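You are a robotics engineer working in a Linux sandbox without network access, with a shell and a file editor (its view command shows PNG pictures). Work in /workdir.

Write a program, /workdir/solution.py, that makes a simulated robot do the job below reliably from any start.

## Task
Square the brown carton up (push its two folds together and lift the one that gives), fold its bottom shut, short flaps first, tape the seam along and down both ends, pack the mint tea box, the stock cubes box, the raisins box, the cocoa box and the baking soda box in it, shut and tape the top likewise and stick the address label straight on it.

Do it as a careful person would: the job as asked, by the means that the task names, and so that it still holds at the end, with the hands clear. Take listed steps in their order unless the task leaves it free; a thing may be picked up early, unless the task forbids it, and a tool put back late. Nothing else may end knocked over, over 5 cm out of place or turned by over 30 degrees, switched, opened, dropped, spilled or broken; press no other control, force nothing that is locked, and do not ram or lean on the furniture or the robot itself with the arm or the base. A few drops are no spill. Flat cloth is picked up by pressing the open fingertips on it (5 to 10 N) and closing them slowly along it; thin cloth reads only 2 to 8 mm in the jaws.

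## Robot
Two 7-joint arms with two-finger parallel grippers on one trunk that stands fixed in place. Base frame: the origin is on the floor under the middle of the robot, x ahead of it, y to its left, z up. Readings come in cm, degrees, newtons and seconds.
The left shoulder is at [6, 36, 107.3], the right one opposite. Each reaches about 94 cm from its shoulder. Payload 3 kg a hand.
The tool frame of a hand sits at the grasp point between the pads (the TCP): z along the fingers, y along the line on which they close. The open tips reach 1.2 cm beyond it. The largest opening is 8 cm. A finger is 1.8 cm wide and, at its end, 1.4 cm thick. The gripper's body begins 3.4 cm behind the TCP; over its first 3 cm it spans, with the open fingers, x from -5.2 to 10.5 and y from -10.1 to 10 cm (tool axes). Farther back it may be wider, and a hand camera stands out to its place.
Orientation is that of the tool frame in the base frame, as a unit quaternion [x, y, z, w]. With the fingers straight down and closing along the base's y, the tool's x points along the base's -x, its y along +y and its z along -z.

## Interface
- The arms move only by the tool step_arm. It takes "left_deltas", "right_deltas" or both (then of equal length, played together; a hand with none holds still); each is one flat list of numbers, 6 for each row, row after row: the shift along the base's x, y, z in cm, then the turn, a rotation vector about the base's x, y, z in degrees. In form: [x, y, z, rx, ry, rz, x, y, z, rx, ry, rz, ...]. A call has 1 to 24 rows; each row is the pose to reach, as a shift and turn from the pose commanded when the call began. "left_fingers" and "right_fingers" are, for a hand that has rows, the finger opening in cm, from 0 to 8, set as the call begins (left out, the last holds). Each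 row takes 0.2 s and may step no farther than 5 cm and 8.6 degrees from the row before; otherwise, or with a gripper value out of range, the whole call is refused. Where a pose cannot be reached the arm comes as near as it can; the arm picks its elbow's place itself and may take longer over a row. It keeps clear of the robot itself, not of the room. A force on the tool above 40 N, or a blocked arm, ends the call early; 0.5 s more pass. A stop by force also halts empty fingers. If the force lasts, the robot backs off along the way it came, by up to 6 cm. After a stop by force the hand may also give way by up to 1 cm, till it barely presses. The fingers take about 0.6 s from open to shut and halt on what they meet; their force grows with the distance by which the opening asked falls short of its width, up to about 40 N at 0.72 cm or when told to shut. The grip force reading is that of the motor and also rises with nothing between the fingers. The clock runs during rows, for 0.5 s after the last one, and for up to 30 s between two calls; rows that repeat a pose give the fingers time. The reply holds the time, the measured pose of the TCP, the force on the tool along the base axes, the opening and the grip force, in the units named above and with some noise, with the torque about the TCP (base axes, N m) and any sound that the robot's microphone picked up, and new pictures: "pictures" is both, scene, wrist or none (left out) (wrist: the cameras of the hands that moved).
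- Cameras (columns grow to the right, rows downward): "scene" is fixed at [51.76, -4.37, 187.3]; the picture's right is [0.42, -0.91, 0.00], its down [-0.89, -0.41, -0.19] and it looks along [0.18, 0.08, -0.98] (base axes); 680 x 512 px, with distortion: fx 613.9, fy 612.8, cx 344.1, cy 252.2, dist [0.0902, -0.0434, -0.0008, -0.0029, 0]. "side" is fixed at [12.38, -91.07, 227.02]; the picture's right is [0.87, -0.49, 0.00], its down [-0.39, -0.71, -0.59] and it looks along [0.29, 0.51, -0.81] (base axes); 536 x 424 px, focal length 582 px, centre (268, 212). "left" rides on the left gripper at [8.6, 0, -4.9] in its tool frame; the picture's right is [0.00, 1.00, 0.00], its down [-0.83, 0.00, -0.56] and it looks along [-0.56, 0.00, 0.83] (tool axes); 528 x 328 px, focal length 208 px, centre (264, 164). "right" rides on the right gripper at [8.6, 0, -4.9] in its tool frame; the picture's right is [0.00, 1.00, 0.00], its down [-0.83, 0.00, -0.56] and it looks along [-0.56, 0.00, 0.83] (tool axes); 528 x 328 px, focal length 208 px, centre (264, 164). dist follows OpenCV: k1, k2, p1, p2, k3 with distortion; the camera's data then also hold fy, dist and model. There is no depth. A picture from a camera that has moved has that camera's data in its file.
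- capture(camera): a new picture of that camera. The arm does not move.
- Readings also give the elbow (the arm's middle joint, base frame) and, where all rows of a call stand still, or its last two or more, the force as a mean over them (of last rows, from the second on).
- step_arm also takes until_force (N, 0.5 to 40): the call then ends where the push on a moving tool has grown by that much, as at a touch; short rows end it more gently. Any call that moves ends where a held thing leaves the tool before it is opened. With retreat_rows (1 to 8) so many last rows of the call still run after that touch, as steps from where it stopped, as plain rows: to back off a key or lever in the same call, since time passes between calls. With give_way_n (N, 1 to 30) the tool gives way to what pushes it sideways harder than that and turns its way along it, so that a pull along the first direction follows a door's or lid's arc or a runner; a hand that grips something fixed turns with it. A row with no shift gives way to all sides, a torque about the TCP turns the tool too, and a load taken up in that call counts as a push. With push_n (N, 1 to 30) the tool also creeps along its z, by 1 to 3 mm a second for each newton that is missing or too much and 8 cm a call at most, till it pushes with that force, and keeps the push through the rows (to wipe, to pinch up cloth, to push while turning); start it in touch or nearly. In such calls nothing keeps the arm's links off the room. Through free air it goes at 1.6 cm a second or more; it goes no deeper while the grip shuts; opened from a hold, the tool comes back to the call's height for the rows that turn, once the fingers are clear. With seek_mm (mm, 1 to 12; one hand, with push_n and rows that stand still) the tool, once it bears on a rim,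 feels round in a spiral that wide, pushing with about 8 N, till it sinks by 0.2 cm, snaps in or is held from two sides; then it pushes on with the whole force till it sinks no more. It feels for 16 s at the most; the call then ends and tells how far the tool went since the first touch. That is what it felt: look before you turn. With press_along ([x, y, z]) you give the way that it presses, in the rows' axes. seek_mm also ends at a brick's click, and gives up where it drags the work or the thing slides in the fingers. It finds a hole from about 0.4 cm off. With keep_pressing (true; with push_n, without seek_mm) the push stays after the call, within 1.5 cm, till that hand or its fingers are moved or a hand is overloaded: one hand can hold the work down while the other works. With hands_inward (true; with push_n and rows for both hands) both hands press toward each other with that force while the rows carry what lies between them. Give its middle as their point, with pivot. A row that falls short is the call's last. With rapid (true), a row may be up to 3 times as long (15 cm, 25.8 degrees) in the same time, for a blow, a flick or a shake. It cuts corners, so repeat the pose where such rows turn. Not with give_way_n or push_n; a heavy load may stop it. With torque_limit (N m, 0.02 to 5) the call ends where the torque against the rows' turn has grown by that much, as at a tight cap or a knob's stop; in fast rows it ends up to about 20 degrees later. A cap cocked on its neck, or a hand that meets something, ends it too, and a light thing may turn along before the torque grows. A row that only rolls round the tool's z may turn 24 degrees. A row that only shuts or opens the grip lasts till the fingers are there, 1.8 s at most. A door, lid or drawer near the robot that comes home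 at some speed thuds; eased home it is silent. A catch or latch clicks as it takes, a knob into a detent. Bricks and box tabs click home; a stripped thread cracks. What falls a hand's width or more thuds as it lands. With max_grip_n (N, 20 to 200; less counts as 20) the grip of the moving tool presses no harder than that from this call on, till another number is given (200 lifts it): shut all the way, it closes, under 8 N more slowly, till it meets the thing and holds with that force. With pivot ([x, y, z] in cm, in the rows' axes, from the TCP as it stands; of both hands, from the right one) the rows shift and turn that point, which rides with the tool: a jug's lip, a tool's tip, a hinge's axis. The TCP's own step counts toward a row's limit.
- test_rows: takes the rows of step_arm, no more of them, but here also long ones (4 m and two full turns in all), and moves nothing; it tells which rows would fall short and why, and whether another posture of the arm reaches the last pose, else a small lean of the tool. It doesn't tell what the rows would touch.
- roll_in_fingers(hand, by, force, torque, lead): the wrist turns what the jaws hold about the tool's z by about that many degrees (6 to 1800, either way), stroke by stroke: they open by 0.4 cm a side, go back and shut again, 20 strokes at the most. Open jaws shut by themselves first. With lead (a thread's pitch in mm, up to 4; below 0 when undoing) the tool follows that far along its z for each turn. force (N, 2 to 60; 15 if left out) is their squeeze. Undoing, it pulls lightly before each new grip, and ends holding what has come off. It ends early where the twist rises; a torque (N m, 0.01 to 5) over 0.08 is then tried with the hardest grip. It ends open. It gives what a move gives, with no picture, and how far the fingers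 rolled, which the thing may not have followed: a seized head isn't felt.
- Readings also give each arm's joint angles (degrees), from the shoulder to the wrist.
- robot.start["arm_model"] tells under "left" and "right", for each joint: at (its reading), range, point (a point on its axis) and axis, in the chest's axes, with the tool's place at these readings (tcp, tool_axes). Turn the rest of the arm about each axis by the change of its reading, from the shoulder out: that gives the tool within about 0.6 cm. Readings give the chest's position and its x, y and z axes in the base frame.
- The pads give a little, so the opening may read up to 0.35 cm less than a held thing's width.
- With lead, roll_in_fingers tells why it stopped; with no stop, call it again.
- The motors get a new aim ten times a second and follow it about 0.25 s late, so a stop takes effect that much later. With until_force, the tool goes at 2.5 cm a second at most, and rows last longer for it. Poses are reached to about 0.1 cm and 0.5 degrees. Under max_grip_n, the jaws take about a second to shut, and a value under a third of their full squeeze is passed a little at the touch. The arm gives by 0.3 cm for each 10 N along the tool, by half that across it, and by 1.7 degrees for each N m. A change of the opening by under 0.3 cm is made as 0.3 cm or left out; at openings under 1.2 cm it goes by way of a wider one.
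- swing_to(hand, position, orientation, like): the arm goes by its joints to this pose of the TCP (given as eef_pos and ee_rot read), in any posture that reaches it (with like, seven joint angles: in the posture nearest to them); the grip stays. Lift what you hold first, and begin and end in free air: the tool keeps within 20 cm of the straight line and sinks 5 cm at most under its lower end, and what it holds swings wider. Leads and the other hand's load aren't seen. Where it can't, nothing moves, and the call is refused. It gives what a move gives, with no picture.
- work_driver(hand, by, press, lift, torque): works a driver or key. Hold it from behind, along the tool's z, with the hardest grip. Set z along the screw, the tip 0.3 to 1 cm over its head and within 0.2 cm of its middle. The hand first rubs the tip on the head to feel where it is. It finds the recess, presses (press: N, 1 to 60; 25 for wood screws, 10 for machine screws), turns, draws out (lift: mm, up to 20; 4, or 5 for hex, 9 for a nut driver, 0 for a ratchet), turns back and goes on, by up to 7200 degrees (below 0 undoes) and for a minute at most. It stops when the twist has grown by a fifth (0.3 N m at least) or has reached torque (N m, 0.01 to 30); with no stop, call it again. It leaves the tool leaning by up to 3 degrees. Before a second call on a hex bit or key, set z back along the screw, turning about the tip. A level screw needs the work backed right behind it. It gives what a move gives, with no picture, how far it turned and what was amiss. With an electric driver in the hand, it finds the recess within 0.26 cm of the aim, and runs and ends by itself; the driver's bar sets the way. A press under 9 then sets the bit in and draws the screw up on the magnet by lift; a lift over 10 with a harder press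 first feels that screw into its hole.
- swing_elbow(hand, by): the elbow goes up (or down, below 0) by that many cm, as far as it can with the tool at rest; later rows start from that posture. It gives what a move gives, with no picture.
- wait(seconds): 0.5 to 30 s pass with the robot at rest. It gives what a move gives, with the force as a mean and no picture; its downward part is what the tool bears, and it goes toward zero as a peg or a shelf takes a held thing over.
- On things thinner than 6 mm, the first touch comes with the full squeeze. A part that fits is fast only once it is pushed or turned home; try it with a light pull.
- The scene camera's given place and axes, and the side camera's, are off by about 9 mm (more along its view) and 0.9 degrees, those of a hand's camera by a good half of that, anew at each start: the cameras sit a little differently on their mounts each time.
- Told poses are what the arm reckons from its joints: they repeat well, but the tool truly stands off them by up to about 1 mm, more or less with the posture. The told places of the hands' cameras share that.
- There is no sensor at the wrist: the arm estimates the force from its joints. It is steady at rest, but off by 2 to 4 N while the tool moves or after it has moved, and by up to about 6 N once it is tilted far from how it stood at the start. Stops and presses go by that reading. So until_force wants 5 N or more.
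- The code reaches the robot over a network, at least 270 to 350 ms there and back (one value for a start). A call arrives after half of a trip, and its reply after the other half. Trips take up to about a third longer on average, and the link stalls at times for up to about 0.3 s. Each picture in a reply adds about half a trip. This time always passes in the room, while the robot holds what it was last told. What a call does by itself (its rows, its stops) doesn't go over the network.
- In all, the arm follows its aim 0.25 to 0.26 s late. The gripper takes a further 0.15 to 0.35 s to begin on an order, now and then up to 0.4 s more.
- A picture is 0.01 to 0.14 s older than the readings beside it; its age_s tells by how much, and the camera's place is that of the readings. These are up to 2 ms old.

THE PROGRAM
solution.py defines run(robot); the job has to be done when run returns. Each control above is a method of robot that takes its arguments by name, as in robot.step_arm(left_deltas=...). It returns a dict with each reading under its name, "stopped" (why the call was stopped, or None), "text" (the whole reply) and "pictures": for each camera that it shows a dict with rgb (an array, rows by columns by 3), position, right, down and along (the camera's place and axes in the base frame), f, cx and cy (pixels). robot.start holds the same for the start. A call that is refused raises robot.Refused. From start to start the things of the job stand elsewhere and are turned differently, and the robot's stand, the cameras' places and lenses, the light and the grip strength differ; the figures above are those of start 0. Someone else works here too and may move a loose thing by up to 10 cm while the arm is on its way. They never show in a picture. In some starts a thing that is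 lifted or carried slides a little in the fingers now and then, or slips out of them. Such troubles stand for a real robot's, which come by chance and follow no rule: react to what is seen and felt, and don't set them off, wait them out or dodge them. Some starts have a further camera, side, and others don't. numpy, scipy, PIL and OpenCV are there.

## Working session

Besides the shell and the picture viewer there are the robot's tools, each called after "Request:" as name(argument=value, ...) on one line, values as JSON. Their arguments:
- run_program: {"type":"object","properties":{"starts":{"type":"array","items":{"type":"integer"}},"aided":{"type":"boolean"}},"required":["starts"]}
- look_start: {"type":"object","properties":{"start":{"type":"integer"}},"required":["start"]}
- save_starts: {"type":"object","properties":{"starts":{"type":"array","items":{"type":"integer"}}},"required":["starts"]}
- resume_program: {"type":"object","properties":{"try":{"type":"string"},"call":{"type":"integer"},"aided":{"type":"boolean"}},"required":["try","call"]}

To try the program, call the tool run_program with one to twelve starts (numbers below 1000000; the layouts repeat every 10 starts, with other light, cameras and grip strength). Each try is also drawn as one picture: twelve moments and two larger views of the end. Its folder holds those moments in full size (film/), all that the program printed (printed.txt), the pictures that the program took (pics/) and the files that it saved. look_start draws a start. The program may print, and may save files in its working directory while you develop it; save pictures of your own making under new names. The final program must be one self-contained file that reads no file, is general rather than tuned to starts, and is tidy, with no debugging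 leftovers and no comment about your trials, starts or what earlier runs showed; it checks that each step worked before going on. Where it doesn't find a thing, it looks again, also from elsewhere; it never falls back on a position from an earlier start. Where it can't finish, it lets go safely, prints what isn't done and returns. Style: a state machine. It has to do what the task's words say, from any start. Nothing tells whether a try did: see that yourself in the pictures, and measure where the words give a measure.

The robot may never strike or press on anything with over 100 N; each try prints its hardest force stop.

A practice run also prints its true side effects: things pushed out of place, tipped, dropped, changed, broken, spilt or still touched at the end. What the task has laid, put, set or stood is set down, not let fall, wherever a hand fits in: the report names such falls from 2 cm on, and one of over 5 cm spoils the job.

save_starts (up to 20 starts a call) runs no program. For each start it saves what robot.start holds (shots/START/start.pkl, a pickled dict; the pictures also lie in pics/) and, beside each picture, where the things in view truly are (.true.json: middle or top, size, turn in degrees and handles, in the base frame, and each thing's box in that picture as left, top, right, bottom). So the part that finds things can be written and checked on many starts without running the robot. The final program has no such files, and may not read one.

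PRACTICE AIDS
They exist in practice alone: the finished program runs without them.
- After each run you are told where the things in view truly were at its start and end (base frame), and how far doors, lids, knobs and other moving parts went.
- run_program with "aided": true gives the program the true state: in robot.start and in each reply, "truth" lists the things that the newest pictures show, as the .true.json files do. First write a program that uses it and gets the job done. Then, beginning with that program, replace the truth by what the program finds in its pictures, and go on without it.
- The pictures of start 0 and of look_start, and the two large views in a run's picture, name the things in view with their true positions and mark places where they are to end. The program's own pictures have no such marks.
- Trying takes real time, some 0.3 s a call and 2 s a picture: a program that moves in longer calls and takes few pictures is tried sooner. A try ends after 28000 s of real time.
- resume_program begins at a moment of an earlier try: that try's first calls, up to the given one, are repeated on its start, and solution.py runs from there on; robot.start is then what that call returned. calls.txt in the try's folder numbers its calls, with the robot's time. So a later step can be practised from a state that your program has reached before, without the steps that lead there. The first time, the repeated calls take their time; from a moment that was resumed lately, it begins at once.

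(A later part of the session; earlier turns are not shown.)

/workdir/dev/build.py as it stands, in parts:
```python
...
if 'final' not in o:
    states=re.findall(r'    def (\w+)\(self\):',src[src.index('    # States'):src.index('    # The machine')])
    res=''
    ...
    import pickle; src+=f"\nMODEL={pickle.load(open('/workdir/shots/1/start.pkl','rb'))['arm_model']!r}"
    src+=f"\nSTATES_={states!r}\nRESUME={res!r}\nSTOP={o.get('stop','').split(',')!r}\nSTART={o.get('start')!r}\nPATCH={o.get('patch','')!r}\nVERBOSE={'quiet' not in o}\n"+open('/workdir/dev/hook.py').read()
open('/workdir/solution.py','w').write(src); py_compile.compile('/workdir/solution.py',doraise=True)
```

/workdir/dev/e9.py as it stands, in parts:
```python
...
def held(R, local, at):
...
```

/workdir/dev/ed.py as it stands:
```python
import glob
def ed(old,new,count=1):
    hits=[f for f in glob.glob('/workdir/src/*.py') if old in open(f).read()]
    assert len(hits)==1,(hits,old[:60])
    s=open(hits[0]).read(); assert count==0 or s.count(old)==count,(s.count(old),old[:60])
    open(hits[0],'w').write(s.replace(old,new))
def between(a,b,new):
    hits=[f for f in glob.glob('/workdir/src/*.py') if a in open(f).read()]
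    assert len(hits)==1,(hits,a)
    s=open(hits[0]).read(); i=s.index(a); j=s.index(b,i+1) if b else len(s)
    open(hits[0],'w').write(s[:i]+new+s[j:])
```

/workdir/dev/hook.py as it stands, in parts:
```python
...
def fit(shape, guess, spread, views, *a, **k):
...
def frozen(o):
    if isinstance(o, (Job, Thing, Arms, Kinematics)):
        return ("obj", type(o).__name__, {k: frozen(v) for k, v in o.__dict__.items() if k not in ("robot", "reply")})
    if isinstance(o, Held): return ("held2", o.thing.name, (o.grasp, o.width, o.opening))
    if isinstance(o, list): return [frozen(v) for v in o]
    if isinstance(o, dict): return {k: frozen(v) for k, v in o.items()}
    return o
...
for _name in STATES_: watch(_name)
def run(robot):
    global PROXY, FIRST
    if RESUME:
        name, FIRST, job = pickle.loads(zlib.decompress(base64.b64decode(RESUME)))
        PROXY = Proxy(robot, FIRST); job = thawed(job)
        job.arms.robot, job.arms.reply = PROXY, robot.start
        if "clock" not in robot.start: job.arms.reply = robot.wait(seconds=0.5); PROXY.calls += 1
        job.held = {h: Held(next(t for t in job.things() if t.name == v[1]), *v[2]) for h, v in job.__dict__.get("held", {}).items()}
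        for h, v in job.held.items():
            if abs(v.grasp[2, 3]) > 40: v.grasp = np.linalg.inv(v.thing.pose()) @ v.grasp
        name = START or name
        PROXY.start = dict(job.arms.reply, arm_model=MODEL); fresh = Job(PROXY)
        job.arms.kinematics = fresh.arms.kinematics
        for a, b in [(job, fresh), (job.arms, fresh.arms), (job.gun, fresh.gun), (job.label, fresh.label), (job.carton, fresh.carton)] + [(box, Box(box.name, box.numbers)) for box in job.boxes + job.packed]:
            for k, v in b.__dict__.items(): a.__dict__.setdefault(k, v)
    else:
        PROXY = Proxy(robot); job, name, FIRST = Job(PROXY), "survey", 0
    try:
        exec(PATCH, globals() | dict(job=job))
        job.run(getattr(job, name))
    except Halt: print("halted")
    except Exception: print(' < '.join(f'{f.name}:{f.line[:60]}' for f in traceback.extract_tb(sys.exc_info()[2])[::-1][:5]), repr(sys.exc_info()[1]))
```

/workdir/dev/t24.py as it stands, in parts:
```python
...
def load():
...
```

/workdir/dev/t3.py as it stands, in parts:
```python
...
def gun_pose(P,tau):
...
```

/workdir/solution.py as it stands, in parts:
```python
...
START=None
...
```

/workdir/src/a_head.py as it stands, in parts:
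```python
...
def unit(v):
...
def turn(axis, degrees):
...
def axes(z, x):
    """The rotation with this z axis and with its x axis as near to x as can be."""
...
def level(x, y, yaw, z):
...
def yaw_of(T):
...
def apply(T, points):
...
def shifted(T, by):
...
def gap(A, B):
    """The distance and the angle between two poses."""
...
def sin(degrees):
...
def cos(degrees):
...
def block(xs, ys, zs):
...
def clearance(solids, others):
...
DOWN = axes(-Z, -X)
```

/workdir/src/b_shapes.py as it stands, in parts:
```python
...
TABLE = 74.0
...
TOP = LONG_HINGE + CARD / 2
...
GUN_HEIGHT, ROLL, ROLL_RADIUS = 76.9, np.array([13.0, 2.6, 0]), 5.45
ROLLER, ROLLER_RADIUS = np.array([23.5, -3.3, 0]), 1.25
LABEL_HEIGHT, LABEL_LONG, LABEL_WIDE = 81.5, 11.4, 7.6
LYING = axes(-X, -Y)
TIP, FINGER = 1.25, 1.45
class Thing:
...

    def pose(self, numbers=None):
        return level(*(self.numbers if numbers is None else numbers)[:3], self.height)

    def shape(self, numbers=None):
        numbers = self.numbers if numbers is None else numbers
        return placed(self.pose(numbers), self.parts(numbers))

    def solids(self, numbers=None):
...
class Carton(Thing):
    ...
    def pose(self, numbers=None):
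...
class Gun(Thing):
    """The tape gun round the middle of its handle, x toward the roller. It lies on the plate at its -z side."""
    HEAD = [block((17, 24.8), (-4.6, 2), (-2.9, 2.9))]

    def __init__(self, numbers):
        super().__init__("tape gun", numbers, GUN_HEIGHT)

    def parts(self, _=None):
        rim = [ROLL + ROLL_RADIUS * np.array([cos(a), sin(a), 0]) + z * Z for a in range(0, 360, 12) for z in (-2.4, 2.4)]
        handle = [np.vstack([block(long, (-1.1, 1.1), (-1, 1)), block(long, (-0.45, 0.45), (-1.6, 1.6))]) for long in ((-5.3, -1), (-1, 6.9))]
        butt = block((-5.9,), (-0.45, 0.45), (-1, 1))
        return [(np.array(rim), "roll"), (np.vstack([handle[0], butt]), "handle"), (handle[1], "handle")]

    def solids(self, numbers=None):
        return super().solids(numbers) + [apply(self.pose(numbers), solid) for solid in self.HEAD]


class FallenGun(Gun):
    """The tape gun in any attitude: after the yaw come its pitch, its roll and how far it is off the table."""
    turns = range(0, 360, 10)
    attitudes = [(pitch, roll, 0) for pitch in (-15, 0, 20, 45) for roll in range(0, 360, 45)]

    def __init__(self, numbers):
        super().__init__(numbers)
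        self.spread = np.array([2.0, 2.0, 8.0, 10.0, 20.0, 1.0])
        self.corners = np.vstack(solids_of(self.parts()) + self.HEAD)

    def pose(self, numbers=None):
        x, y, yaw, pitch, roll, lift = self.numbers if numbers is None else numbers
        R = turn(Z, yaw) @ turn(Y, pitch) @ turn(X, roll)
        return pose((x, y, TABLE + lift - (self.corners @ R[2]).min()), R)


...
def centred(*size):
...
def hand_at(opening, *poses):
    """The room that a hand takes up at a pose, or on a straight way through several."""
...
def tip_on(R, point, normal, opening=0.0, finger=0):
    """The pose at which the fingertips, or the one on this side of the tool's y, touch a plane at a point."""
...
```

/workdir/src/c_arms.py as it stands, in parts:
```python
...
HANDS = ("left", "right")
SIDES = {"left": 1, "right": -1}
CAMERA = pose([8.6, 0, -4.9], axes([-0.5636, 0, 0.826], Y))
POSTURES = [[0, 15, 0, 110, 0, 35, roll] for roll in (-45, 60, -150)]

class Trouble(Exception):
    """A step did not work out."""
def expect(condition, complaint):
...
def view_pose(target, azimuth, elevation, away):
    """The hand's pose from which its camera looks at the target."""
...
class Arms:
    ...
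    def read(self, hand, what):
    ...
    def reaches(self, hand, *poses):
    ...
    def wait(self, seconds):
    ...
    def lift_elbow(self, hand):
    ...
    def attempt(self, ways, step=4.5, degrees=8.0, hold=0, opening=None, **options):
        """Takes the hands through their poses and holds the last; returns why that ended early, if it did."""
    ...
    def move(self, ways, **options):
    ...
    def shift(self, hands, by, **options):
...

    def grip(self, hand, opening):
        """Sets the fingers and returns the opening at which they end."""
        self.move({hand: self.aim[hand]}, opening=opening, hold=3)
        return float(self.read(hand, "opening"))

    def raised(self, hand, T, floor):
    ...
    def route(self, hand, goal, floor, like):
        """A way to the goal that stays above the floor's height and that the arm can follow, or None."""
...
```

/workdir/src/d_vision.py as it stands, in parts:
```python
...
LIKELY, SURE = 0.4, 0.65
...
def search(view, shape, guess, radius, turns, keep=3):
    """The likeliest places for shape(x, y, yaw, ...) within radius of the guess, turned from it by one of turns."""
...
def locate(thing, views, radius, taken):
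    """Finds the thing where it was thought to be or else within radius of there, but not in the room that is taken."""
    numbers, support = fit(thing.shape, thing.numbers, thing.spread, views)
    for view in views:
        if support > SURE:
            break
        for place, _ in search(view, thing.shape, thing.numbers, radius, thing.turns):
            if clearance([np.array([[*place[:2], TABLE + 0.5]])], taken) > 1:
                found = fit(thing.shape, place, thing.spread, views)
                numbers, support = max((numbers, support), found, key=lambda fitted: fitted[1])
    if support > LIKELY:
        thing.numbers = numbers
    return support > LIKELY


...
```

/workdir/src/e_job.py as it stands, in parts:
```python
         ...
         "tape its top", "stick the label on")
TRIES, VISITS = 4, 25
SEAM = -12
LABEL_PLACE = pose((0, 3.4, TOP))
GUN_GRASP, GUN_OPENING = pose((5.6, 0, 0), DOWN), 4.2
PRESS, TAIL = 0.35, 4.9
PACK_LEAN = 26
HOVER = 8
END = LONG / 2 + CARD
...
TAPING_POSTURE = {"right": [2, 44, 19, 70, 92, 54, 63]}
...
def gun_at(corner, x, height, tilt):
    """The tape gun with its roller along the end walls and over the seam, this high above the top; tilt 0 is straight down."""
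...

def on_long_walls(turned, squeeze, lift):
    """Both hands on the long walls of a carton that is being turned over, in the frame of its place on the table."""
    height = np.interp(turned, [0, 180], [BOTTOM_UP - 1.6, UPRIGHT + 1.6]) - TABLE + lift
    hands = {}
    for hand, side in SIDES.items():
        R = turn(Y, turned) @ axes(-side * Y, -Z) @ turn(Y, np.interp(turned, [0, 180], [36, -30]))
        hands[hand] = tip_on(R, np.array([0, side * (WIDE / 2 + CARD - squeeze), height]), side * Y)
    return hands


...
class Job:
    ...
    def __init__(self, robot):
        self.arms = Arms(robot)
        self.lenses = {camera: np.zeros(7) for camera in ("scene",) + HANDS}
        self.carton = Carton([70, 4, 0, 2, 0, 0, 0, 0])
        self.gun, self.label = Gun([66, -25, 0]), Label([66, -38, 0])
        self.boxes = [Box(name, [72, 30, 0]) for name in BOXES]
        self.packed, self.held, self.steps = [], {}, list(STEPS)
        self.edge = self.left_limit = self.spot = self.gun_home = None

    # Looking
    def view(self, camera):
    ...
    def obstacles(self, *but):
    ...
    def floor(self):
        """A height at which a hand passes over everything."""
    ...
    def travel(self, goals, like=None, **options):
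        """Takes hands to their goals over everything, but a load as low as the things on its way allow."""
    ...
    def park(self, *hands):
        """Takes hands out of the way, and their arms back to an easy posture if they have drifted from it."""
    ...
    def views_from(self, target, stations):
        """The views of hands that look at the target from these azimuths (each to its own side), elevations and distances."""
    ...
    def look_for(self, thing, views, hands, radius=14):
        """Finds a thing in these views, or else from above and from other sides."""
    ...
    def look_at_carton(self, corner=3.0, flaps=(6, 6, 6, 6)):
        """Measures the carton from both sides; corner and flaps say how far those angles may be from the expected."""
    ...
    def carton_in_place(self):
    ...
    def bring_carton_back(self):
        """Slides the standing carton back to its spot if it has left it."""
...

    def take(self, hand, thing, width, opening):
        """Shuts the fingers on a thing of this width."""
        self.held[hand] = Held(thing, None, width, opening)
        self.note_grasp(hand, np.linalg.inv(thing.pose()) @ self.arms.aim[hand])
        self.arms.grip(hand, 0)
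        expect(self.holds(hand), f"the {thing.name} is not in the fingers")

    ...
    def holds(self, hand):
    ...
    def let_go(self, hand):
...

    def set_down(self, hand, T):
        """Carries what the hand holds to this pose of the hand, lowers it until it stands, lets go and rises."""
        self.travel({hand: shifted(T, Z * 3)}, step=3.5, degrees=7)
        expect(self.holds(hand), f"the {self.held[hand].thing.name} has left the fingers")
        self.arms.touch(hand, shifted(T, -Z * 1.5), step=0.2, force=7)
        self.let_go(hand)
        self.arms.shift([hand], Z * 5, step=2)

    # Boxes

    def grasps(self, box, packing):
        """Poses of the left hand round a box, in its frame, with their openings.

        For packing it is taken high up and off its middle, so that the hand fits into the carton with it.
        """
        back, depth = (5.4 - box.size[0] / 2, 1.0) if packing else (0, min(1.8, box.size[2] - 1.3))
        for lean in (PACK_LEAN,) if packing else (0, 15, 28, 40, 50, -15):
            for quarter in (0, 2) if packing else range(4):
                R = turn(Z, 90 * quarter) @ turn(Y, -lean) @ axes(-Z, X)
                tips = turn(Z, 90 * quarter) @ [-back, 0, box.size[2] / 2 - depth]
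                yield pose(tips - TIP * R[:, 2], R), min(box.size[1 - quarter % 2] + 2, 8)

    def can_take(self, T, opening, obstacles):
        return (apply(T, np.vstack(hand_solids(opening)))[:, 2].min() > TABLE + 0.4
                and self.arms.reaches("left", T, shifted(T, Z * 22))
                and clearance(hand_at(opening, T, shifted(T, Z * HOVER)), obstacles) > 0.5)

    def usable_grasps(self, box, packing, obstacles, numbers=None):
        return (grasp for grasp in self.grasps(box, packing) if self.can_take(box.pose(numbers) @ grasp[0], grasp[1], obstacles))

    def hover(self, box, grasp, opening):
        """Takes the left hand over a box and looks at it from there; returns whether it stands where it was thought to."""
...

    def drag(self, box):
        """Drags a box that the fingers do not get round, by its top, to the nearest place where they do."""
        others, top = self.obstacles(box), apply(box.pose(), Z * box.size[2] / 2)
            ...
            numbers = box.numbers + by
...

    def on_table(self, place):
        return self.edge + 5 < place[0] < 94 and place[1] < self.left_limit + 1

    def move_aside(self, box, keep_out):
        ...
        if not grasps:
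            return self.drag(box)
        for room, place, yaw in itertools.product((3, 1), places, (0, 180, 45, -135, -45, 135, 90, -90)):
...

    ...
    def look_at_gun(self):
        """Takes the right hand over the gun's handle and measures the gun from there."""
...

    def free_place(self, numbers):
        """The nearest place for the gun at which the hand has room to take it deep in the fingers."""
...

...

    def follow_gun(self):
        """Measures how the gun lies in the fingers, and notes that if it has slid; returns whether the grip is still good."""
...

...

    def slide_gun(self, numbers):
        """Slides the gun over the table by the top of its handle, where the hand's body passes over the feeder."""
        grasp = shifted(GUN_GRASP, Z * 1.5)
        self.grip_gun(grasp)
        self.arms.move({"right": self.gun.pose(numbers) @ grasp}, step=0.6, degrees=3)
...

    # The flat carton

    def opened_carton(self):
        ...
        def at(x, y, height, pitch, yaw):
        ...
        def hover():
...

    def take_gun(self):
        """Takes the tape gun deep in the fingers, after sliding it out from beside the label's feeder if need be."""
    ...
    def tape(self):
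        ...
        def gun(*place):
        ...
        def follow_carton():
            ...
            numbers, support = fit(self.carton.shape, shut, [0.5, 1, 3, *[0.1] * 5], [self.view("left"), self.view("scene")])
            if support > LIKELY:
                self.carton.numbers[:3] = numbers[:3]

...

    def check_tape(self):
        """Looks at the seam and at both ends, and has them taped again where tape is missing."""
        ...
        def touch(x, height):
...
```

View /workdir/v/a.png

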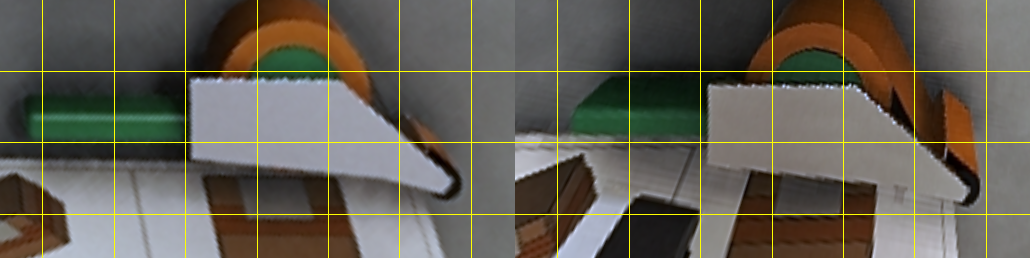

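```bash
cd /workdir/dev; cat > p13.py <<'E'
A=job.arms; A.aim={h:A.at(h) for h in HANDS}
job.follow_gun()
goal=shifted(job.gun.pose()@job.held["right"].grasp,Z*1)
way=A.route("right",goal,TABLE+0.5,None)
for T in way:
    s=A.attempt({"right":T},step=1.5,degrees=4)
    print(s,A.at("right")[:3,3],A.at("right")[:3,2],A.read("right","opening"))
    if s: break
    job.follow_gun()
A.wait(2); job.view("scene")
raise Halt
E
./build.py resume=089_start30:98 patch=@p13.py
```

```text
/workdir/runs/089_start30/state_098_tape.pkl
```

Request:
resume_program(try="runs/089_start30", call=102)

```text
start 30: the program ran to its end; ended at 247 s after 10 calls; force stops 0; side effects: none; picture: runs/091_start30/film.png
truly, at the start (base frame, cm): brown carton middle [72.5, 9.3, 74.2], turned -103.0 degrees; mint tea box middle [76.3, 29.6, 76.0], turned 160.0 degrees; brown carton inside top [68.2, 10.3, 81.8], turned -103.0 degrees; stock cubes box middle [65.1, 37.7, 75.3], turned 131.0 degrees; raisins box middle [93.8, 38.0, 75.6], turned -46.0 degrees; cocoa box middle [76.9, 38.8, 76.0], turned 24.0 degrees; baking soda box middle [88.9, 29.0, 75.5], turned 17.0 degrees; address label middle [62.3, -39.7, 81.5], turned -101.0 degrees; brown carton back bottom flap middle [60.5, -3.4, 75.1], turned to 0.0 degrees (shut 90.0, open 0.0); brown carton back wall middle [69.1, -5.4, 75.1], turned to 178.0 degrees (shut 90.0, open 0.0); brown carton front bottom flap middle [63.8, 11.2, 74.2], turned to 0.0 degrees (shut 90.0, open 0.0); brown carton back top flap middle [77.8, -7.3, 75.1], turned to 0.0 degrees (shut 90.0, open 0.0); brown carton left bottom flap middle [65.0, 14.6, 74.8], turned to 0.0 degrees (shut 90.0, open 0.0); label feeder middle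 [64.9, -40.1, 77.7], turned -101.0 degrees; green tape gun middle [80.2, -22.5, 76.9], turned -4.0 degrees; brown carton left wall middle [73.3, 12.7, 74.8], turned to 2.0 degrees (shut 90.0, open 0.0)
truly, at the end (base frame, cm): brown carton middle [63.8, 7.7, 86.6], turned 165.0 degrees; mint tea box middle [82.5, 32.1, 76.0], turned 46.0 degrees; brown carton inside top [61.9, 0.3, 91.1], turned 165.0 degrees; stock cubes box middle [65.1, 37.7, 75.3], turned 131.0 degrees; raisins box middle [93.8, 38.0, 75.6], turned -46.0 degrees; cocoa box middle [76.9, 38.8, 76.0], turned 24.0 degrees; baking soda box middle [88.9, 29.0, 75.5], turned 17.0 degrees; address label middle [62.3, -39.7, 81.5], turned -101.0 degrees; brown carton left wall middle [72.4, -2.5, 86.6], turned to 87.4 degrees (shut 90.0, open 0.0); green tape gun middle [78.1, -4.1, 76.9], turned -116.0 degrees; brown carton left bottom flap middle [68.7, -1.3, 91.1], turned to 92.9 degrees (shut 90.0, open 0.0); brown carton back wall middle [59.3, -7.0, 86.6], turned to 92.6 degrees (shut 90.0, open 0.0); brown carton left top flap middle [72.3, -2.4, 78.2], turned to 1.5 degrees (shut 90.0, open 0.0); brown carton back bottom flap middle [60.0, -4.1, 94.1], turned to 50.6 degrees (shut 90.0, open 0.0); label feeder middle [64.9, -40.1, 77.7], turned -101.0 degrees; brown carton back top flap middle [59.3, -6.9, 77.8], turned to 1.1 degrees (shut 90.0, open 0.0)
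truly, parts that move: brown carton back bottom flap turns from 90 (shut) to 0 (open) degrees: 0 at the start, -2.3 to 88.1 on the way, 50.6 at the end; brown carton back wall turns from 90 (shut) to 0 (open) degrees: 178 at the start, 45 to 178 on the way, 92.6 at the end; brown carton front bottom flap turns from 90 (shut) to 0 (open) degrees: 0 at the start, -1.4 to 88.7 on the way, 51.1 at the end; brown carton back top flap turns from 90 (shut) to 0 (open) degrees: 0 at the start, -0.1 to 1.4 on the way, 1.1 at the end; brown carton left bottom flap turns from 90 (shut) to 0 (open) degrees: 0 at the start, 0 to 153.9 on the way, 92.9 at the end; brown carton left wall turns from 90 (shut) to 0 (open) degrees: 2 at the start, 2 to 135 on the way, 87.4 at the end; brown carton left top flap turns from 90 (shut) to 0 (open) degrees: 0 at the start, 0 to 1.5 on the way, 1.5 at the end; brown carton front top flap turns from 90 (shut) to 0 (open) degrees: 0 at the start, -0.9 to 0.9 on the way, 0.6 at the end
None [ 81.4 -22.3 104.9] [ 0.2  1.  -0. ] 2.17
None [ 80.6 -22.6 100.8] [ 0.2  0.9 -0.3] 2.17
None [ 79.7 -22.8  96.8] [ 0.2  0.8 -0.5] 2.17
stopped in row 5 (right hand): the held thing left the tool; the commanded pose is now the measured one [ 79.  -23.   93.7] [ 0.2  0.7 -0.7] 0.0
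halted
```

```bash
cd /workdir/dev; grep -E "fit|^#" ../runs/091_start30/log.txt | cut -c1-150; python3 sh.py 091_start30 99-120 0.7 3
```

```text
#99 capture camera=right
    fit ? 1 views [0 0 0 0 0] -> [ 0.3  0.2 -3.6 -0.   0.4] 0.45
    fit ? 1 views [0 0 0 0 5] -> [-0.   2.5 -9.3 -0.1  1.7] 0.71
    fit ? 1 views [ 0  0  0  0 -5] -> [ 0.2  2.9 -7.  -0.1  0.2] 0.95
#100 step_arm  t=236.0 |r n=1 p=[ 81.4 -22.3 104.9] F=[ 0.3 -0.7 -7.1] M=[0.42, 0.07, -0.4] o=2.17 q=[-12, 44, 10, 81, 89, 79, 55] 
#101 capture camera=right
    fit ? 1 views [0 0 0 0 0] -> [ 0.3 -0.  -2.1 -0.   0.3] 0.31
    fit ? 1 views [0 0 0 0 5] -> [-0.   2.5 -9.2 -0.1  1.6] 0.71
    fit ? 1 views [ 0  0  0  0 -5] -> [ 0.2  2.9 -6.9 -0.1  0.1] 0.95
#102 step_arm  t=238.6 |r n=6 p=[ 80.6 -22.6 100.8] F=[ 0.5 -2.4 -8.2] M=[0.67, 0.19, -0.25] o=2.17 q=[-6, 40, 4, 85, 82, 70, 40] 
#103 capture camera=right
    fit ? 1 views [0 0 0 0 0] -> [-0.1  2.9 -6.6 -0.2  0.5] 0.92
#104 step_arm  t=241.4 |r n=6 p=[ 79.7 -22.8  96.8] F=[ 1.  -1.  -6.2] M=[0.63, 0.43, -0.19] o=2.17 q=[-1, 38, 1, 88, 73, 60, 26] 
#105 capture camera=right
    fit ? 1 views [0 0 0 0 0] -> [ 0.8  1.6 -7.2  0.2  0.8] 0.54
    fit ? 1 views [0 0 0 0 5] -> [  0.    1.4 -10.3   0.1   3.6] 0.62
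    fit ? 1 views [ 0  0  0  0 -5] -> [-0.1  2.8 -7.  -0.2  0.7] 0.93
#106 step_arm  t=243.8 |r n=6 p=[ 79.  -23.   93.7] F=[ 0.1 -1.6 -1.8] M=[0.5, 0.05, -0.17] o=0.0 q=[4, 38, -1, 91, 65, 52, 17] stopped in row 5 (righ
#107 wait seconds=2 t=246.7 |l n=0 p=[ 36.  34. 106.] F=[ 1.2 -0.3 -0.5] M=[0.07, 0.2, 0.11] o=6.0 q=[3, -46, 0, 161, 0, 66, 4] |r n=0 p=[ 79.  -23.1 
#108 capture camera=scene
[(99, 'right'), (101, 'right'), (103, 'right'), (105, 'right'), (108, 'scene')]
```

View /workdir/v/a.png

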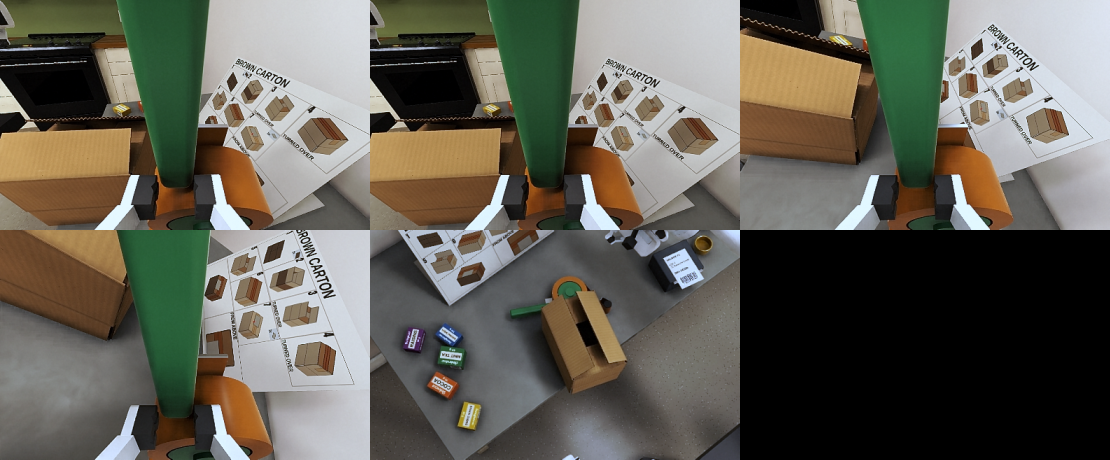

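```bash
cd /workdir/dev; cp -r ../src /tmp/src_089; python3 - <<'E'
from ed import *
# shapes
ed('''    HEAD = [block((17, 24.8), (-4.6, 2), (-2.9, 2.9))]
''','''    HEAD = [block((17, 24.8), (-4.6, 2), (-2.9, 2.9)), block((5.5, 17), (-1.5, 4.3), (-2.9, -2.6))]
''')
ed("for long in ((-5.3, -1), (-1, 6.9))]","for long in ((-5.3, -3), (-3, 6.9))]")
ed('''    def shape(self, numbers=None):
        numbers =''','''    def guesses(self):
        return [self.numbers]

    def shape(self, numbers=None):
        numbers =''')
ed('''    attitudes = [(pitch, roll, 0) for pitch in (-15, 0, 20, 45) for roll in range(0, 360, 45)]
''','')
ed('''    def pose(self, numbers=None):
        x, y, yaw, pitch, roll, lift =''','''    def guesses(self):
        return [[*self.numbers[:3], pitch, roll, 0] for pitch in (-15, 0, 20, 45) for roll in range(0, 360, 45)]

    def pose(self, numbers=None):
        x, y, yaw, pitch, roll, lift =''')
ed('''ROLLER, ROLLER_RADIUS = np.array([23.5, -3.3, 0]), 1.25
''','''ROLLER, ROLLER_RADIUS = np.array([23.5, -3.3, 0]), 1.25
BUTT, BUTT_TO_NOSE = np.array([-3.6, 0, 0]), 28.2
''')
between('''    for view in views:
        if support > SURE:''','''    if support > LIKELY:
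        thing.numbers''','''    guesses = thing.guesses()
    for view in views:
        if support > SURE and len(guesses) == 1:
            break
        places = [found for guess in guesses for found in search(view, thing.shape, guess, radius, thing.turns)]
        for place, _ in sorted(places, key=lambda found: -found[1])[:12]:
            if clearance([np.array([[*place[:2], TABLE + 0.5]])], taken) > 1:
                found = fit(thing.shape, place, thing.spread, views)
                numbers, support = max((numbers, support), found, key=lambda fitted: fitted[1])
''')
# arms
ed('''    def grip(self, hand, opening):
        """Sets the fingers and returns the opening at which they end."""
        self.move({hand: self.aim[hand]}, opening=opening, hold=3)
        return float(self.read(hand, "opening"))
''','''    def grip(self, hand, opening, force=HARDEST):
        self.move({hand: self.aim[hand]}, opening=opening, hold=3 if force == HARDEST else 9, max_grip_n=force)
''')
ed('''POSTURES = [[''','''LIGHTEST, HARDEST = 20, 200
POSTURES = [[''')
# job
ed('GUN_GRASP, GUN_OPENING = pose((5.6, 0, 0), DOWN), 4.2','GUN_GRASP, GUN_OPENING = pose((5.6, 0, -0.9), DOWN), 4.2')
ed('''TRIES, VISITS = 4, 25''','''TRIES, VISITS = 5, 30''')
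ed('''PACK_LEAN = 26
''','''HOLDS = {"near": (turn(Y, -15) @ DOWN, -9, 0), "beside": (turn(X, -45) @ axes(-Z, Y), 6, 5),
         "middle": (turn(X, -35) @ axes(-Z, Y), 4, 0)}
BACK_OF_TABLE = block((96, 110), (-60, 60), (TABLE, TABLE + 25))
PACK_LEAN = 26
''')
ed('''def on_long_walls(''','''def on_butt(angle, camera):
    """The hand that lets the gun down by its butt, this far from upright, in the frame of the lying gun."""
    out, up = 1.15 * BUTT_TO_NOSE * (1 - sin(angle)), BUTT_TO_NOSE * cos(angle) + TABLE - GUN_HEIGHT
    return pose(BUTT + [out, 0, up], turn(Y, -45 * cos(angle)) @ axes(-Z, camera))


def on_long_walls(''')
ed('''        self.edge = self.left_limit = self.spot = self.gun_home = None
''','''        self.edge = self.left_limit = self.spot = self.gun_home = self.interrupted = None
        self.taped = False
''')
ed('''    def take(self, hand, thing, width, opening):''','''    def take(self, hand, thing, width, opening, force=HARDEST):''')
ed('''        self.arms.grip(hand, 0)
        expect(self.holds(hand)''','''        self.arms.grip(hand, 0, force)
        expect(self.holds(hand)''')
between('''    def set_down(self, hand, T):''','''    # Boxes''','''    def set_down(self, hand, T):
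        """Carries what the hand holds to this pose of the hand, lowers it until it stands, lets go and draws back."""
        self.travel({hand: shifted(T, Z * 3)}, step=3.5, degrees=7)
        expect(self.holds(hand), f"the {self.held[hand].thing.name} has left the fingers")
        self.arms.touch(hand, shifted(T, -Z * 1.5), step=0.2, force=7)
        self.let_go(hand)
        self.arms.move({hand: self.arms.aim[hand] @ pose(-Z * 5)}, step=2)

    def has_room(self, hand, opening, obstacles, *way):
        """Whether the arm reaches these poses and the hand is clear of the table and the obstacles between them."""
        rooms = [solid for leg in zip(way, way[1:]) for solid in hand_at(opening, *leg)]
        return np.vstack(rooms)[:, 2].min() > TABLE + 0.4 and self.arms.reaches(hand, *way) and clearance(rooms, obstacles) > 0.5

    def presses_on(self, hand, point, obstacles):
        """The poses in which the shut fingertips can press on a point from above."""
        for lean, side in itertools.product((0, 15, 28, 40, 50), (0, -30, 30, -60, 60, 90)):
            T = tip_on(turn(Z, side) @ turn(Y, -lean) @ DOWN, point, Z)
            if self.has_room(hand, 0, obstacles, T, shifted(T, Z * 15)):
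                yield T

    def drag(self, hand, T, by):
        """Presses the shut fingertips on a thing and drags it over the table."""
        expect(self.arms.touch(hand, shifted(T, -Z * 2), step=0.4, force=6), "the fingers meet nothing")
        self.arms.move({hand: [shifted(self.arms.aim[hand], share * by - Z * 0.25) for share in (0, 1)]}, step=0.8)
        self.arms.shift([hand], Z * 5, step=2)

''')
between('''    def can_take(self, T, opening, obstacles):''','''    def usable_grasps(''','''    def can_take(self, T, opening, obstacles):
        return self.has_room("left", opening, obstacles, T, shifted(T, Z * 22))

''')
between('''    def drag(self, box):''','''    def on_table(''','''    def drag_box(self, box):
        """Drags a box that the fingers do not get round to the nearest place where they do."""
        others = self.obstacles(box)
        presses = list(self.presses_on("left", apply(box.pose(), Z * box.size[2] / 2), others))
        for far, way in itertools.product((4, 7, 10, 14), range(0, 360, 30)):
            by = far * np.array([cos(way), sin(way), 0])
            numbers = box.numbers + by
            swept = np.vstack(box.solids(box.numbers + by / 4) + box.solids(numbers))
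            if self.on_table(numbers) and clearance([swept], others) > 0.5 and any(self.usable_grasps(box, False, others, numbers)):
                for T in presses:
                    if self.has_room("left", 0, others, T, shifted(T, by)):
                        if self.hover(box, np.linalg.inv(box.pose()) @ T, 0):
                            self.drag("left", T, by)
                            box.numbers = numbers
                        return
        raise Trouble(f"the {box.name} box cannot be reached")

''')
ed("return self.drag(box)","return self.drag_box(box)")
between('''    def free_place(self, numbers):''','''    def follow_gun(self):''','''    def free_place(self, numbers, *way):
        """The nearest place for the gun at which the hand has room for a way, given in the gun's frame."""
        others = self.obstacles(self.gun)
        for by in sorted((np.array([x, y, 0]) for x in np.arange(-9, 9.5) for y in np.arange(-9, 9.5)), key=np.linalg.norm):
            gun = Gun(numbers + by)
            if (not by.any() or clearance(gun.solids(), others) > 0.8) and self.has_room(
                    "right", GUN_OPENING, others, *(gun.pose() @ T for T in way or (GUN_GRASP, shifted(GUN_GRASP, Z * HOVER)))):
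                return gun.numbers
        raise Trouble("there is no room for the hand at the tape gun")

    def grip_gun(self, grasp, width=2.2, opening=GUN_OPENING, force=HARDEST):
        T = self.gun.pose() @ grasp
        self.arms.move({"right": T @ pose(-Z * 4.5)}, step=2.5)
        expect(not self.arms.touch("right", T, step=0.6, force=10), "the fingers do not get round the gun")
        self.take("right", self.gun, width, opening, force)

''')
ed('''        grasp = shifted(GUN_GRASP, Z * 1.5)
''','''        grasp = shifted(GUN_GRASP, Z * 2.4)
''')
ed('''    # The flat carton
''','''    def gun_pose(self, *place):
        return self.carton.pose() @ gun_at(self.carton.numbers[3], *place) @ self.held["right"].grasp

    def roll(self, *places, **options):
        self.arms.move({"right": [self.gun_pose(*place) for place in places]}, **options)

    def hold_carton(self, *places, **options):
        """Takes the left fingertips through places that are each given as a hold, a height above it and a way aside."""
        self.arms.move({"left": [self.holding(*place) for place in places]}, **options)

    def holding(self, hold, height, aside=0):
        R, x, y = HOLDS[hold]
        return self.carton.pose() @ tip_on(R, np.array([x, y + aside, TOP + height]), Z, 4)

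    def follow_carton(self):
        """Notes how far the holding hand has pushed the carton."""
        shut, views = np.r_[self.carton.numbers[:4], [90] * 4], [self.view("left"), self.view("scene")]
        numbers, support = fit(self.carton.shape, shut, [0.5, 1, 3, *[0.1] * 5], views)
        if support > LIKELY:
            self.carton.numbers[:3] = numbers[:3]

    # The fallen gun

    def fallen_grasp(self, across, centre, out, opening, way_up):
        """A grasp from above that closes across this axis of the gun, this far out from a centre; or None."""
        others, down = self.obstacles(self.gun) + [BACK_OF_TABLE], -self.gun.pose()[2, :3]
        for lean, side in itertools.product((0, 15, -15, 30, -30, 45, -45), (1, -1)):
            along = turn(across, lean) @ unit(down - (down @ across) * across)
            grasp = pose(centre - out * along, axes(along, side * np.cross(across, along)))
            T = self.gun.pose() @ grasp
            if (clearance(hand_at(opening, T), self.gun.solids()) > 0.3
                    and self.has_room("right", opening, others, T @ pose(-Z * HOVER), T, *(shifted(T, by) for by in way_up))):
                self.travel({"right": T @ pose(-Z * HOVER)}, opening=opening)
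                return grasp
        return None

    def tip_gun(self):
        """Takes the gun that stands on edge by its roll and sets it down leaning toward its plate; returns whether it could."""
        grasp = self.fallen_grasp(Z, ROLL, 3.8, 8, [Z * 10])
        if grasp is None:
            return False
        others, (x, y, _) = self.obstacles(self.gun) + [BACK_OF_TABLE], apply(Gun(self.gun_home).pose(), ROLL)
        for yaw, ahead, aside in itertools.product((0, -20, 20, -45, 45, -90, 90, 180), (-6, 0, -12), (-3, 0, -6, 3)):
            flat = level(x + ahead, y + aside, yaw, GUN_HEIGHT) @ pose(-ROLL)
            R = turn(np.cross(Z, (flat @ grasp)[:3, 2]), 50) @ flat[:3, :3]
            T = pose([x + ahead, y + aside, TABLE - ((self.gun.corners - ROLL) @ R[2]).min()], R) @ pose(-ROLL) @ grasp
            if clearance([apply(flat, self.gun.corners)], others) > 1 and self.has_room("right", 8, others, T @ pose(-Z * 5), T, shifted(T, Z * 10)):
                self.grip_gun(grasp, 4.9, 8)
                self.set_down("right", T)
                self.gun.numbers[:3] = *flat[:2, 3], yaw
                return True
        return False

    def hang_gun(self):
        """Lifts the gun by its butt until it hangs, and lets it down in its place; returns whether it could."""
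        toward_nose = self.gun.pose()[:3, 0] * [1, 1, 0] * (self.gun.pose()[0, 0] < 0)
        up = TABLE + BUTT_TO_NOSE + 3 - apply(self.gun.pose(), BUTT)[2]
        way_up = [Z * up * share + toward_nose * ahead for share, ahead in ((0.5, 0), (0.8, 10), (1, 22))]
        grasp = self.fallen_grasp(Y, BUTT, 0, 5, way_up)
        if grasp is None:
            return False
        camera = -np.sign(grasp[1, 1]) * X
        way_down = [on_butt(angle, camera) for angle in np.linspace(15, 84, 10)]
        home = Gun(self.free_place(self.gun_home, *way_down[::3]))
        self.grip_gun(grasp, 2.2, 5, LIGHTEST)
        self.arms.move({"right": [shifted(self.arms.aim["right"], by) for by in way_up]}, step=1.5)
        self.arms.load["right"] = [block((-4, 4), (-6, 6), (0, BUTT_TO_NOSE - 2))]
        self.travel({"right": home.pose() @ pose((0, 0, BUTT_TO_NOSE + 1), axes(-Z, camera))}, step=2, degrees=6)
        self.arms.move({"right": [home.pose() @ T for T in [shifted(way_down[0], Z * 4)] + way_down]}, step=1.5, degrees=5, hold=2)
        self.let_go("right")
        self.arms.shift(["right"], Z * 6, step=2)
        self.gun.numbers[:3] = home.numbers
        return True

    def drag_gun(self):
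        """Drags the gun a little way toward the front of its place, by the end that is nearest to that."""
        others, goal = self.obstacles(self.gun) + [BACK_OF_TABLE], np.array([self.edge + 3, self.gun_home[1] + 2, TABLE])
        tops = [apply(self.gun.pose(), point) + Z * 2.4 for point in (-2 * X, ROLL - 4 * X, ROLL + 4 * Y, ROLL + 4 * X, ROLLER)]
        ways = [far * np.array([cos(way), sin(way), 0]) for far in (12, 7) for way in range(0, 360, 20)]
        for top, hand in itertools.product(sorted(tops, key=lambda top: np.linalg.norm(top - goal)), HANDS[::-1]):
            presses = list(self.presses_on(hand, top, others))
            for by, T in itertools.product(sorted(ways, key=lambda by: np.linalg.norm(top + by - goal))[:12], presses):
                if clearance([top + by + centred(10, 10, 1)], others) > 0 and self.has_room(hand, 0, others, T, shifted(T, by)):
                    self.park()
                    self.travel({hand: shifted(T, Z * HOVER)}, opening=0)
                    return self.drag(hand, T, by)
        raise Trouble("the tape gun cannot be reached")

    # The flat carton
''')
between('''    def take_gun(self):''','''    def check_tape(self):''','''    def find_gun(self):
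        """Finds the gun wherever and however it has come to lie, and works it back to its place, plate down."""
        self.park()
        self.gun, views = FallenGun([*self.gun.numbers[:3], 0, 0, 0]), [self.view("scene")]
        self.look_for(self.gun, views, ["right"], radius=38)
        for station in ((170, 62, 32), (110, 50, 34)):
            views += self.views_from(apply(self.gun.pose(), ROLL / 2), {"right": station})
        self.look_for(self.gun, views, ["right"], radius=8)
        T = self.gun.pose()
        if T[2, 2] > 0.96 and np.max(np.divide(gap(T, Gun(self.gun_home).pose()), (10, 40))) < 1:
            self.gun = Gun([*T[:2, 3], yaw_of(T)])
            return self.take_gun
        if not (self.tip_gun() if abs(T[2, 1]) > 0.55 else self.hang_gun()):
            self.drag_gun()
        return self.find_gun

    def take_gun(self):
        """Takes the tape gun deep in the fingers, after sliding it out from beside the label's feeder if need be."""
        self.bring_carton_back()
        self.park()
        self.look_at_gun()
        if self.gun_home is None:
            self.gun_home = self.gun.numbers.copy()
        for _ in range(2):
            free = self.free_place(self.gun.numbers)
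            if not np.array_equal(free, self.gun.numbers):
                self.slide_gun(free)
                self.look_at_gun()
        self.grip_gun(GUN_GRASP)
        self.arms.shift(["right"], Z * 2.5, step=1)
        return self.return_gun if self.taped else self.start_tape

    def start_tape(self):
        """Holds the carton shut with the left hand and presses the tape's end on the far wall."""
        waiting = shifted(self.gun_pose(END + 4, -TAIL, 0), -18 * self.carton.pose()[:3, 1])
        self.travel({"right": waiting}, step=3, degrees=6, like=TAPING_POSTURE)
        self.arms.lift_elbow("right")
        expect(self.follow_gun(), "the gun has slid in the fingers")
        expect(self.carton_in_place(), "the carton has been moved")
        self.roll((END + 4, -TAIL, 0), step=3)
        self.travel({"left": self.holding("near", 7)}, opening=4)
        self.hold_carton(("near", -0.5), step=1, hold=2)
        self.follow_carton()
        expect(self.follow_gun(), "the gun has slid in the fingers")
        self.arms.sounds.clear()
        self.roll((END + 1.75, -TAIL, 0), step=1, hold=2)
        for far in (END - 0.7, END - 1.3):
            self.roll((far, -TAIL, 0), step=0.3, hold=2)
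            if "rip" in self.arms.sounds:
                self.roll((far - 0.6, 0, 0), step=0.6, hold=2)
                return self.tape_seam
        self.roll((END + 4, -TAIL, 0), step=2)
        raise Trouble("the tape does not stick")

    def tape_seam(self):
        """Rolls the tape over the far edge, feels for the top and runs along the seam, while the left hand makes way."""
        self.roll((END + 0.6, 1, 3), (END + 0.2, 2.0, 6), (END - 1, 2.2, 8), step=0.6, degrees=3, hold=2)
        self.follow_gun()
        expect(self.arms.touch("right", self.gun_pose(END - 1, -0.5, 8), step=0.1, force=6), "the roller does not meet the carton")
        held, top = self.held["right"], ROLLER_RADIUS - PRESS
        held.grasp = shifted(held.grasp, X * (self.gun_pose(END - 1, ROLLER_RADIUS, 8) - self.arms.aim["right"])[2, 3])
        self.roll((END - 1, top, 8), (END - 7, top, 8), step=0.6, hold=2)
        self.hold_carton(("near", 4), ("near", 4, 18), ("beside", 5, 12), ("beside", 2))
        self.arms.lift_elbow("left")
        self.hold_carton(("beside", -0.8), step=0.7, hold=2)
        self.follow_gun()
        self.roll((END - 7, top, 8), (END - 12, top, 0), (0.3 - END, top, 0), step=0.8, degrees=2, hold=2)
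        return self.end_tape

    def end_tape(self):
        """Rolls the tape down the near wall and cuts it by tilting the gun."""
        self.roll((-END - 0.8, 1.6, 15), (-END - 2, 0.9, 40), (-END - 2.3, -0.9, 80), step=3, degrees=6)
        self.hold_carton(("beside", 1.5), ("middle", 1.5), ("middle", 0.4), ("middle", -0.7), step=1.5, hold=1)
        self.follow_carton()
        self.follow_gun()
        self.roll((-END - 0.45, -0.9, 80), (0.1 - END, -TAIL, 80), step=0.4, hold=1)
        self.arms.sounds.clear()
        for tilt in (35, 25, 15):
            if "snap" not in self.arms.sounds:
                self.follow_gun()
                self.roll((-END - 0.1, -TAIL, 58), (-END - 0.2, -TAIL, tilt), step=3, degrees=6, hold=1)
        self.roll((-END - (3 if "snap" in self.arms.sounds else 11), -TAIL, 35), step=2)
        self.hold_carton(("middle", 5), ("middle", 8, 22), step=3.5)
        self.carton.numbers[4:], self.taped = 90, True
        return self.return_gun

    def return_gun(self):
        """Lays the gun back where it was found."""
        self.gun.numbers = self.free_place(self.gun_home)
        self.set_down("right", self.gun.pose() @ self.held["right"].grasp)
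        if not np.array_equal(self.gun.numbers, self.gun_home):
            self.slide_gun(self.gun_home)
        self.gun_home, self.taped = None, False
        return self.check_tape

''')
between('''    # The machine''','''def run(robot):''','''    def recover(self):
        """Clears the hands, looks at how the carton stands now and picks the state to go on with."""
        state = self.interrupted
        if state in (self.tape_seam, self.end_tape) and "right" in self.held and self.holds("right"):
            self.arms.attempt({"right": shifted(self.arms.at("right"), Z * 12)}, step=2)
        self.clear_hands()
        if state in (self.survey, self.make_room, self.pack):
            return state
        self.look_at_carton(corner=12, flaps=(20,) * 4)
        if not self.carton.height:
            return self.stand_up if abs(self.carton.numbers[3] - 90) < 15 else self.make_room
        if self.gun_home is not None:
            return self.find_gun
        if state in (self.fold_long_flaps, self.take_gun, self.check_tape):
            shut = self.carton.numbers[[4, 6]]
            return self.take_gun if min(shut) > 40 else self.fold_long_flaps if max(shut) > 20 else self.fold_short_flaps
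        return state

    # The machine

    def done(self, step):
        self.steps = [other for other in self.steps if other != step]

    def clear_hands(self):
        """Puts back what the hands hold and takes them away from the work."""
        self.arms.aim = {hand: self.arms.at(hand) for hand in HANDS}
        for hand in [hand for hand in self.held if not self.holds(hand)]:
            self.let_go(hand)
        for hand, held in list(self.held.items()):
            self.park(*(other for other in HANDS if other != hand))
            self.set_down(hand, held.thing.pose() @ held.grasp)
        self.park()

    def stand_down(self):
        """Ends with the hands empty and clear; what cannot be put back is lowered where it is."""
        for _ in range(TRIES):
            try:
                return self.clear_hands()
            except Trouble:
                for hand in list(self.held):
                    T = self.arms.at(hand)
                    self.arms.attempt({hand: pose((*T[:2, 3], TABLE), T[:3, :3])}, step=0.5, until_force=7)
                    self.arms.attempt({hand: self.arms.aim[hand]}, opening=self.held.pop(hand).opening, hold=3)
                    self.arms.load[hand] = []
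        print("The hands are not clear of the work.")

    def run(self, state=None):
        state, troubles, visits = state or self.survey, collections.Counter(), collections.Counter()
        while state and visits[state] < VISITS:
            visits[state] += 1
            try:
                state = state()
            except Trouble as trouble:
                print(f"{state.__name__}: {trouble}")
                self.interrupted = self.interrupted if state == self.recover else state
                troubles[self.interrupted, len(self.steps), len(self.packed)] += 1
                state = self.recover if max(troubles.values()) < TRIES else None
        self.stand_down()
        print(f"Not done: {'; '.join(self.steps)}" if self.steps else "The carton is packed, taped and labelled.")


''')
E
python3 - <<'E'
s=open('/workdir/dev/hook.py').read()
s=s.replace('''    if isinstance(o, Held): return''','''    if callable(o): return None
    if isinstance(o, Held): return''')
s=s.replace('''        name = START or name
''','''        name = START or {"tape": "start_tape"}.get(name, name)
''')
open('/workdir/dev/hook.py','w').write(s)
E
cat > p14.py <<'E'
job.arms.aim={h:job.arms.at(h) for h in HANDS}
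job.interrupted=job.start_tape
E
./build.py resume=089_start30:98 patch=@p14.py start=recover stop=start_tape
```

```text
/workdir/runs/089_start30/state_098_tape.pkl
```

Request:
resume_program(try="runs/089_start30", call=104)

```text
start 30: the program ran to its end; ended at 254 s after 8 calls; force stops 0; side effects: none; picture: runs/092_start30/film.png
truly, at the start (base frame, cm): brown carton middle [72.5, 9.3, 74.2], turned -103.0 degrees; mint tea box middle [76.3, 29.6, 76.0], turned 160.0 degrees; brown carton inside top [68.2, 10.3, 81.8], turned -103.0 degrees; stock cubes box middle [65.1, 37.7, 75.3], turned 131.0 degrees; raisins box middle [93.8, 38.0, 75.6], turned -46.0 degrees; cocoa box middle [76.9, 38.8, 76.0], turned 24.0 degrees; baking soda box middle [88.9, 29.0, 75.5], turned 17.0 degrees; address label middle [62.3, -39.7, 81.5], turned -101.0 degrees; brown carton back bottom flap middle [60.5, -3.4, 75.1], turned to 0.0 degrees (shut 90.0, open 0.0); brown carton back wall middle [69.1, -5.4, 75.1], turned to 178.0 degrees (shut 90.0, open 0.0); brown carton front bottom flap middle [63.8, 11.2, 74.2], turned to 0.0 degrees (shut 90.0, open 0.0); brown carton back top flap middle [77.8, -7.3, 75.1], turned to 0.0 degrees (shut 90.0, open 0.0); brown carton left bottom flap middle [65.0, 14.6, 74.8], turned to 0.0 degrees (shut 90.0, open 0.0); label feeder middle [64.9, -40.1, 77.7], turned -101.0 degrees; green tape gun middle [80.2, -22.5, 76.9], turned -4.0 degrees; brown carton left wall middle [73.3, 12.7, 74.8], turned to 2.0 degrees (shut 90.0, open 0.0)
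truly, at the end (base frame, cm): brown carton middle [64.5, 10.4, 86.6], turned -179.0 degrees; mint tea box middle [82.5, 32.1, 76.0], turned 46.0 degrees; brown carton inside top [64.7, 2.8, 91.1], turned -179.0 degrees; stock cubes box middle [65.1, 37.7, 75.3], turned 131.0 degrees; raisins box middle [93.8, 38.0, 75.6], turned -46.0 degrees; cocoa box middle [76.9, 38.8, 76.0], turned 24.0 degrees; baking soda box middle [88.9, 29.0, 75.5], turned 17.0 degrees; address label middle [62.3, -39.7, 81.5], turned -101.0 degrees; brown carton right bottom flap middle [57.0, 2.4, 91.1], turned to 93.5 degrees (shut 90.0, open 0.0); brown carton front bottom flap middle [64.6, 7.5, 94.1], turned to 51.0 degrees (shut 90.0, open 0.0); brown carton right wall middle [53.2, 2.5, 86.6], turned to 87.4 degrees (shut 90.0, open 0.0); label feeder middle [64.9, -40.1, 77.7], turned -101.0 degrees; brown carton back bottom flap middle [64.1, -2.0, 94.1], turned to 50.8 degrees (shut 90.0, open 0.0); brown carton back wall middle [64.2, -4.9, 86.6], turned to 92.6 degrees (shut 90.0, open 0.0)
truly, parts that move: brown carton back bottom flap turns from 90 (shut) to 0 (open) degrees: 0 at the start, 0 to 50.8 on the way, 50.8 at the end; brown carton back wall turns from 90 (shut) to 0 (open) degrees: 178 at the start, 92.6 to 178 on the way, 92.6 at the end; brown carton front bottom flap turns from 90 (shut) to 0 (open) degrees: 0 at the start, 0 to 51 on the way, 51 at the end; brown carton back top flap turns from 90 (shut) to 0 (open) degrees: 0 at the start, -0.2 to 0 on the way, -0.2 at the end; brown carton left bottom flap turns from 90 (shut) to 0 (open) degrees: 0 at the start, 0 to 93 on the way, 93 at the end; brown carton left wall turns from 90 (shut) to 0 (open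) degrees: 2 at the start, 2 to 87.4 on the way, 87.4 at the end; brown carton left top flap turns from 90 (shut) to 0 (open) degrees: -0 at the start, -0 to -0 on the way, -0 at the end; brown carton right bottom flap turns from 90 (shut) to 0 (open) degrees: 93.5 at the start, 93.5 to 93.5 on the way, 93.5 at the end
rows:for k in range(max(map(len, ways.values())) - 1): < apart:for row in self.rows(ways, step=5, degrees=15)) < travel:if all(ways.values()) and self.apart(ways) and self.follow(w < travel:self.arms.travel(goals, self.floor(), like=like, **options) < views_from:self.travel(goals) ValueError('max() iterable argument is empty')
```

```bash
cd /workdir/dev; python3 - <<'E'
from ed import *
between('''        goals = {}
        for hand, (azimuth, elevation, away)''','''    def look_for(''','''        goals = {}
        for hand, (azimuth, elevation, away) in stations.items():
            tries = (view_pose(target, SIDES[hand] * min(azimuth + by, 170), elevation - by / 4, away + by / 5) for by in range(0, 120, 10))
            T = next((T for T in tries if self.arms.reaches(hand, T)), None)
            if T is not None:
                goals[hand] = self.arms.raised(hand, T, self.floor())
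        if goals:
            self.travel(goals)
        return [self.view(hand) for hand in goals]

''')
E
./build.py resume=089_start30:98 patch=@p14.py start=recover stop=start_tape
```

```text
/workdir/runs/089_start30/state_098_tape.pkl
```

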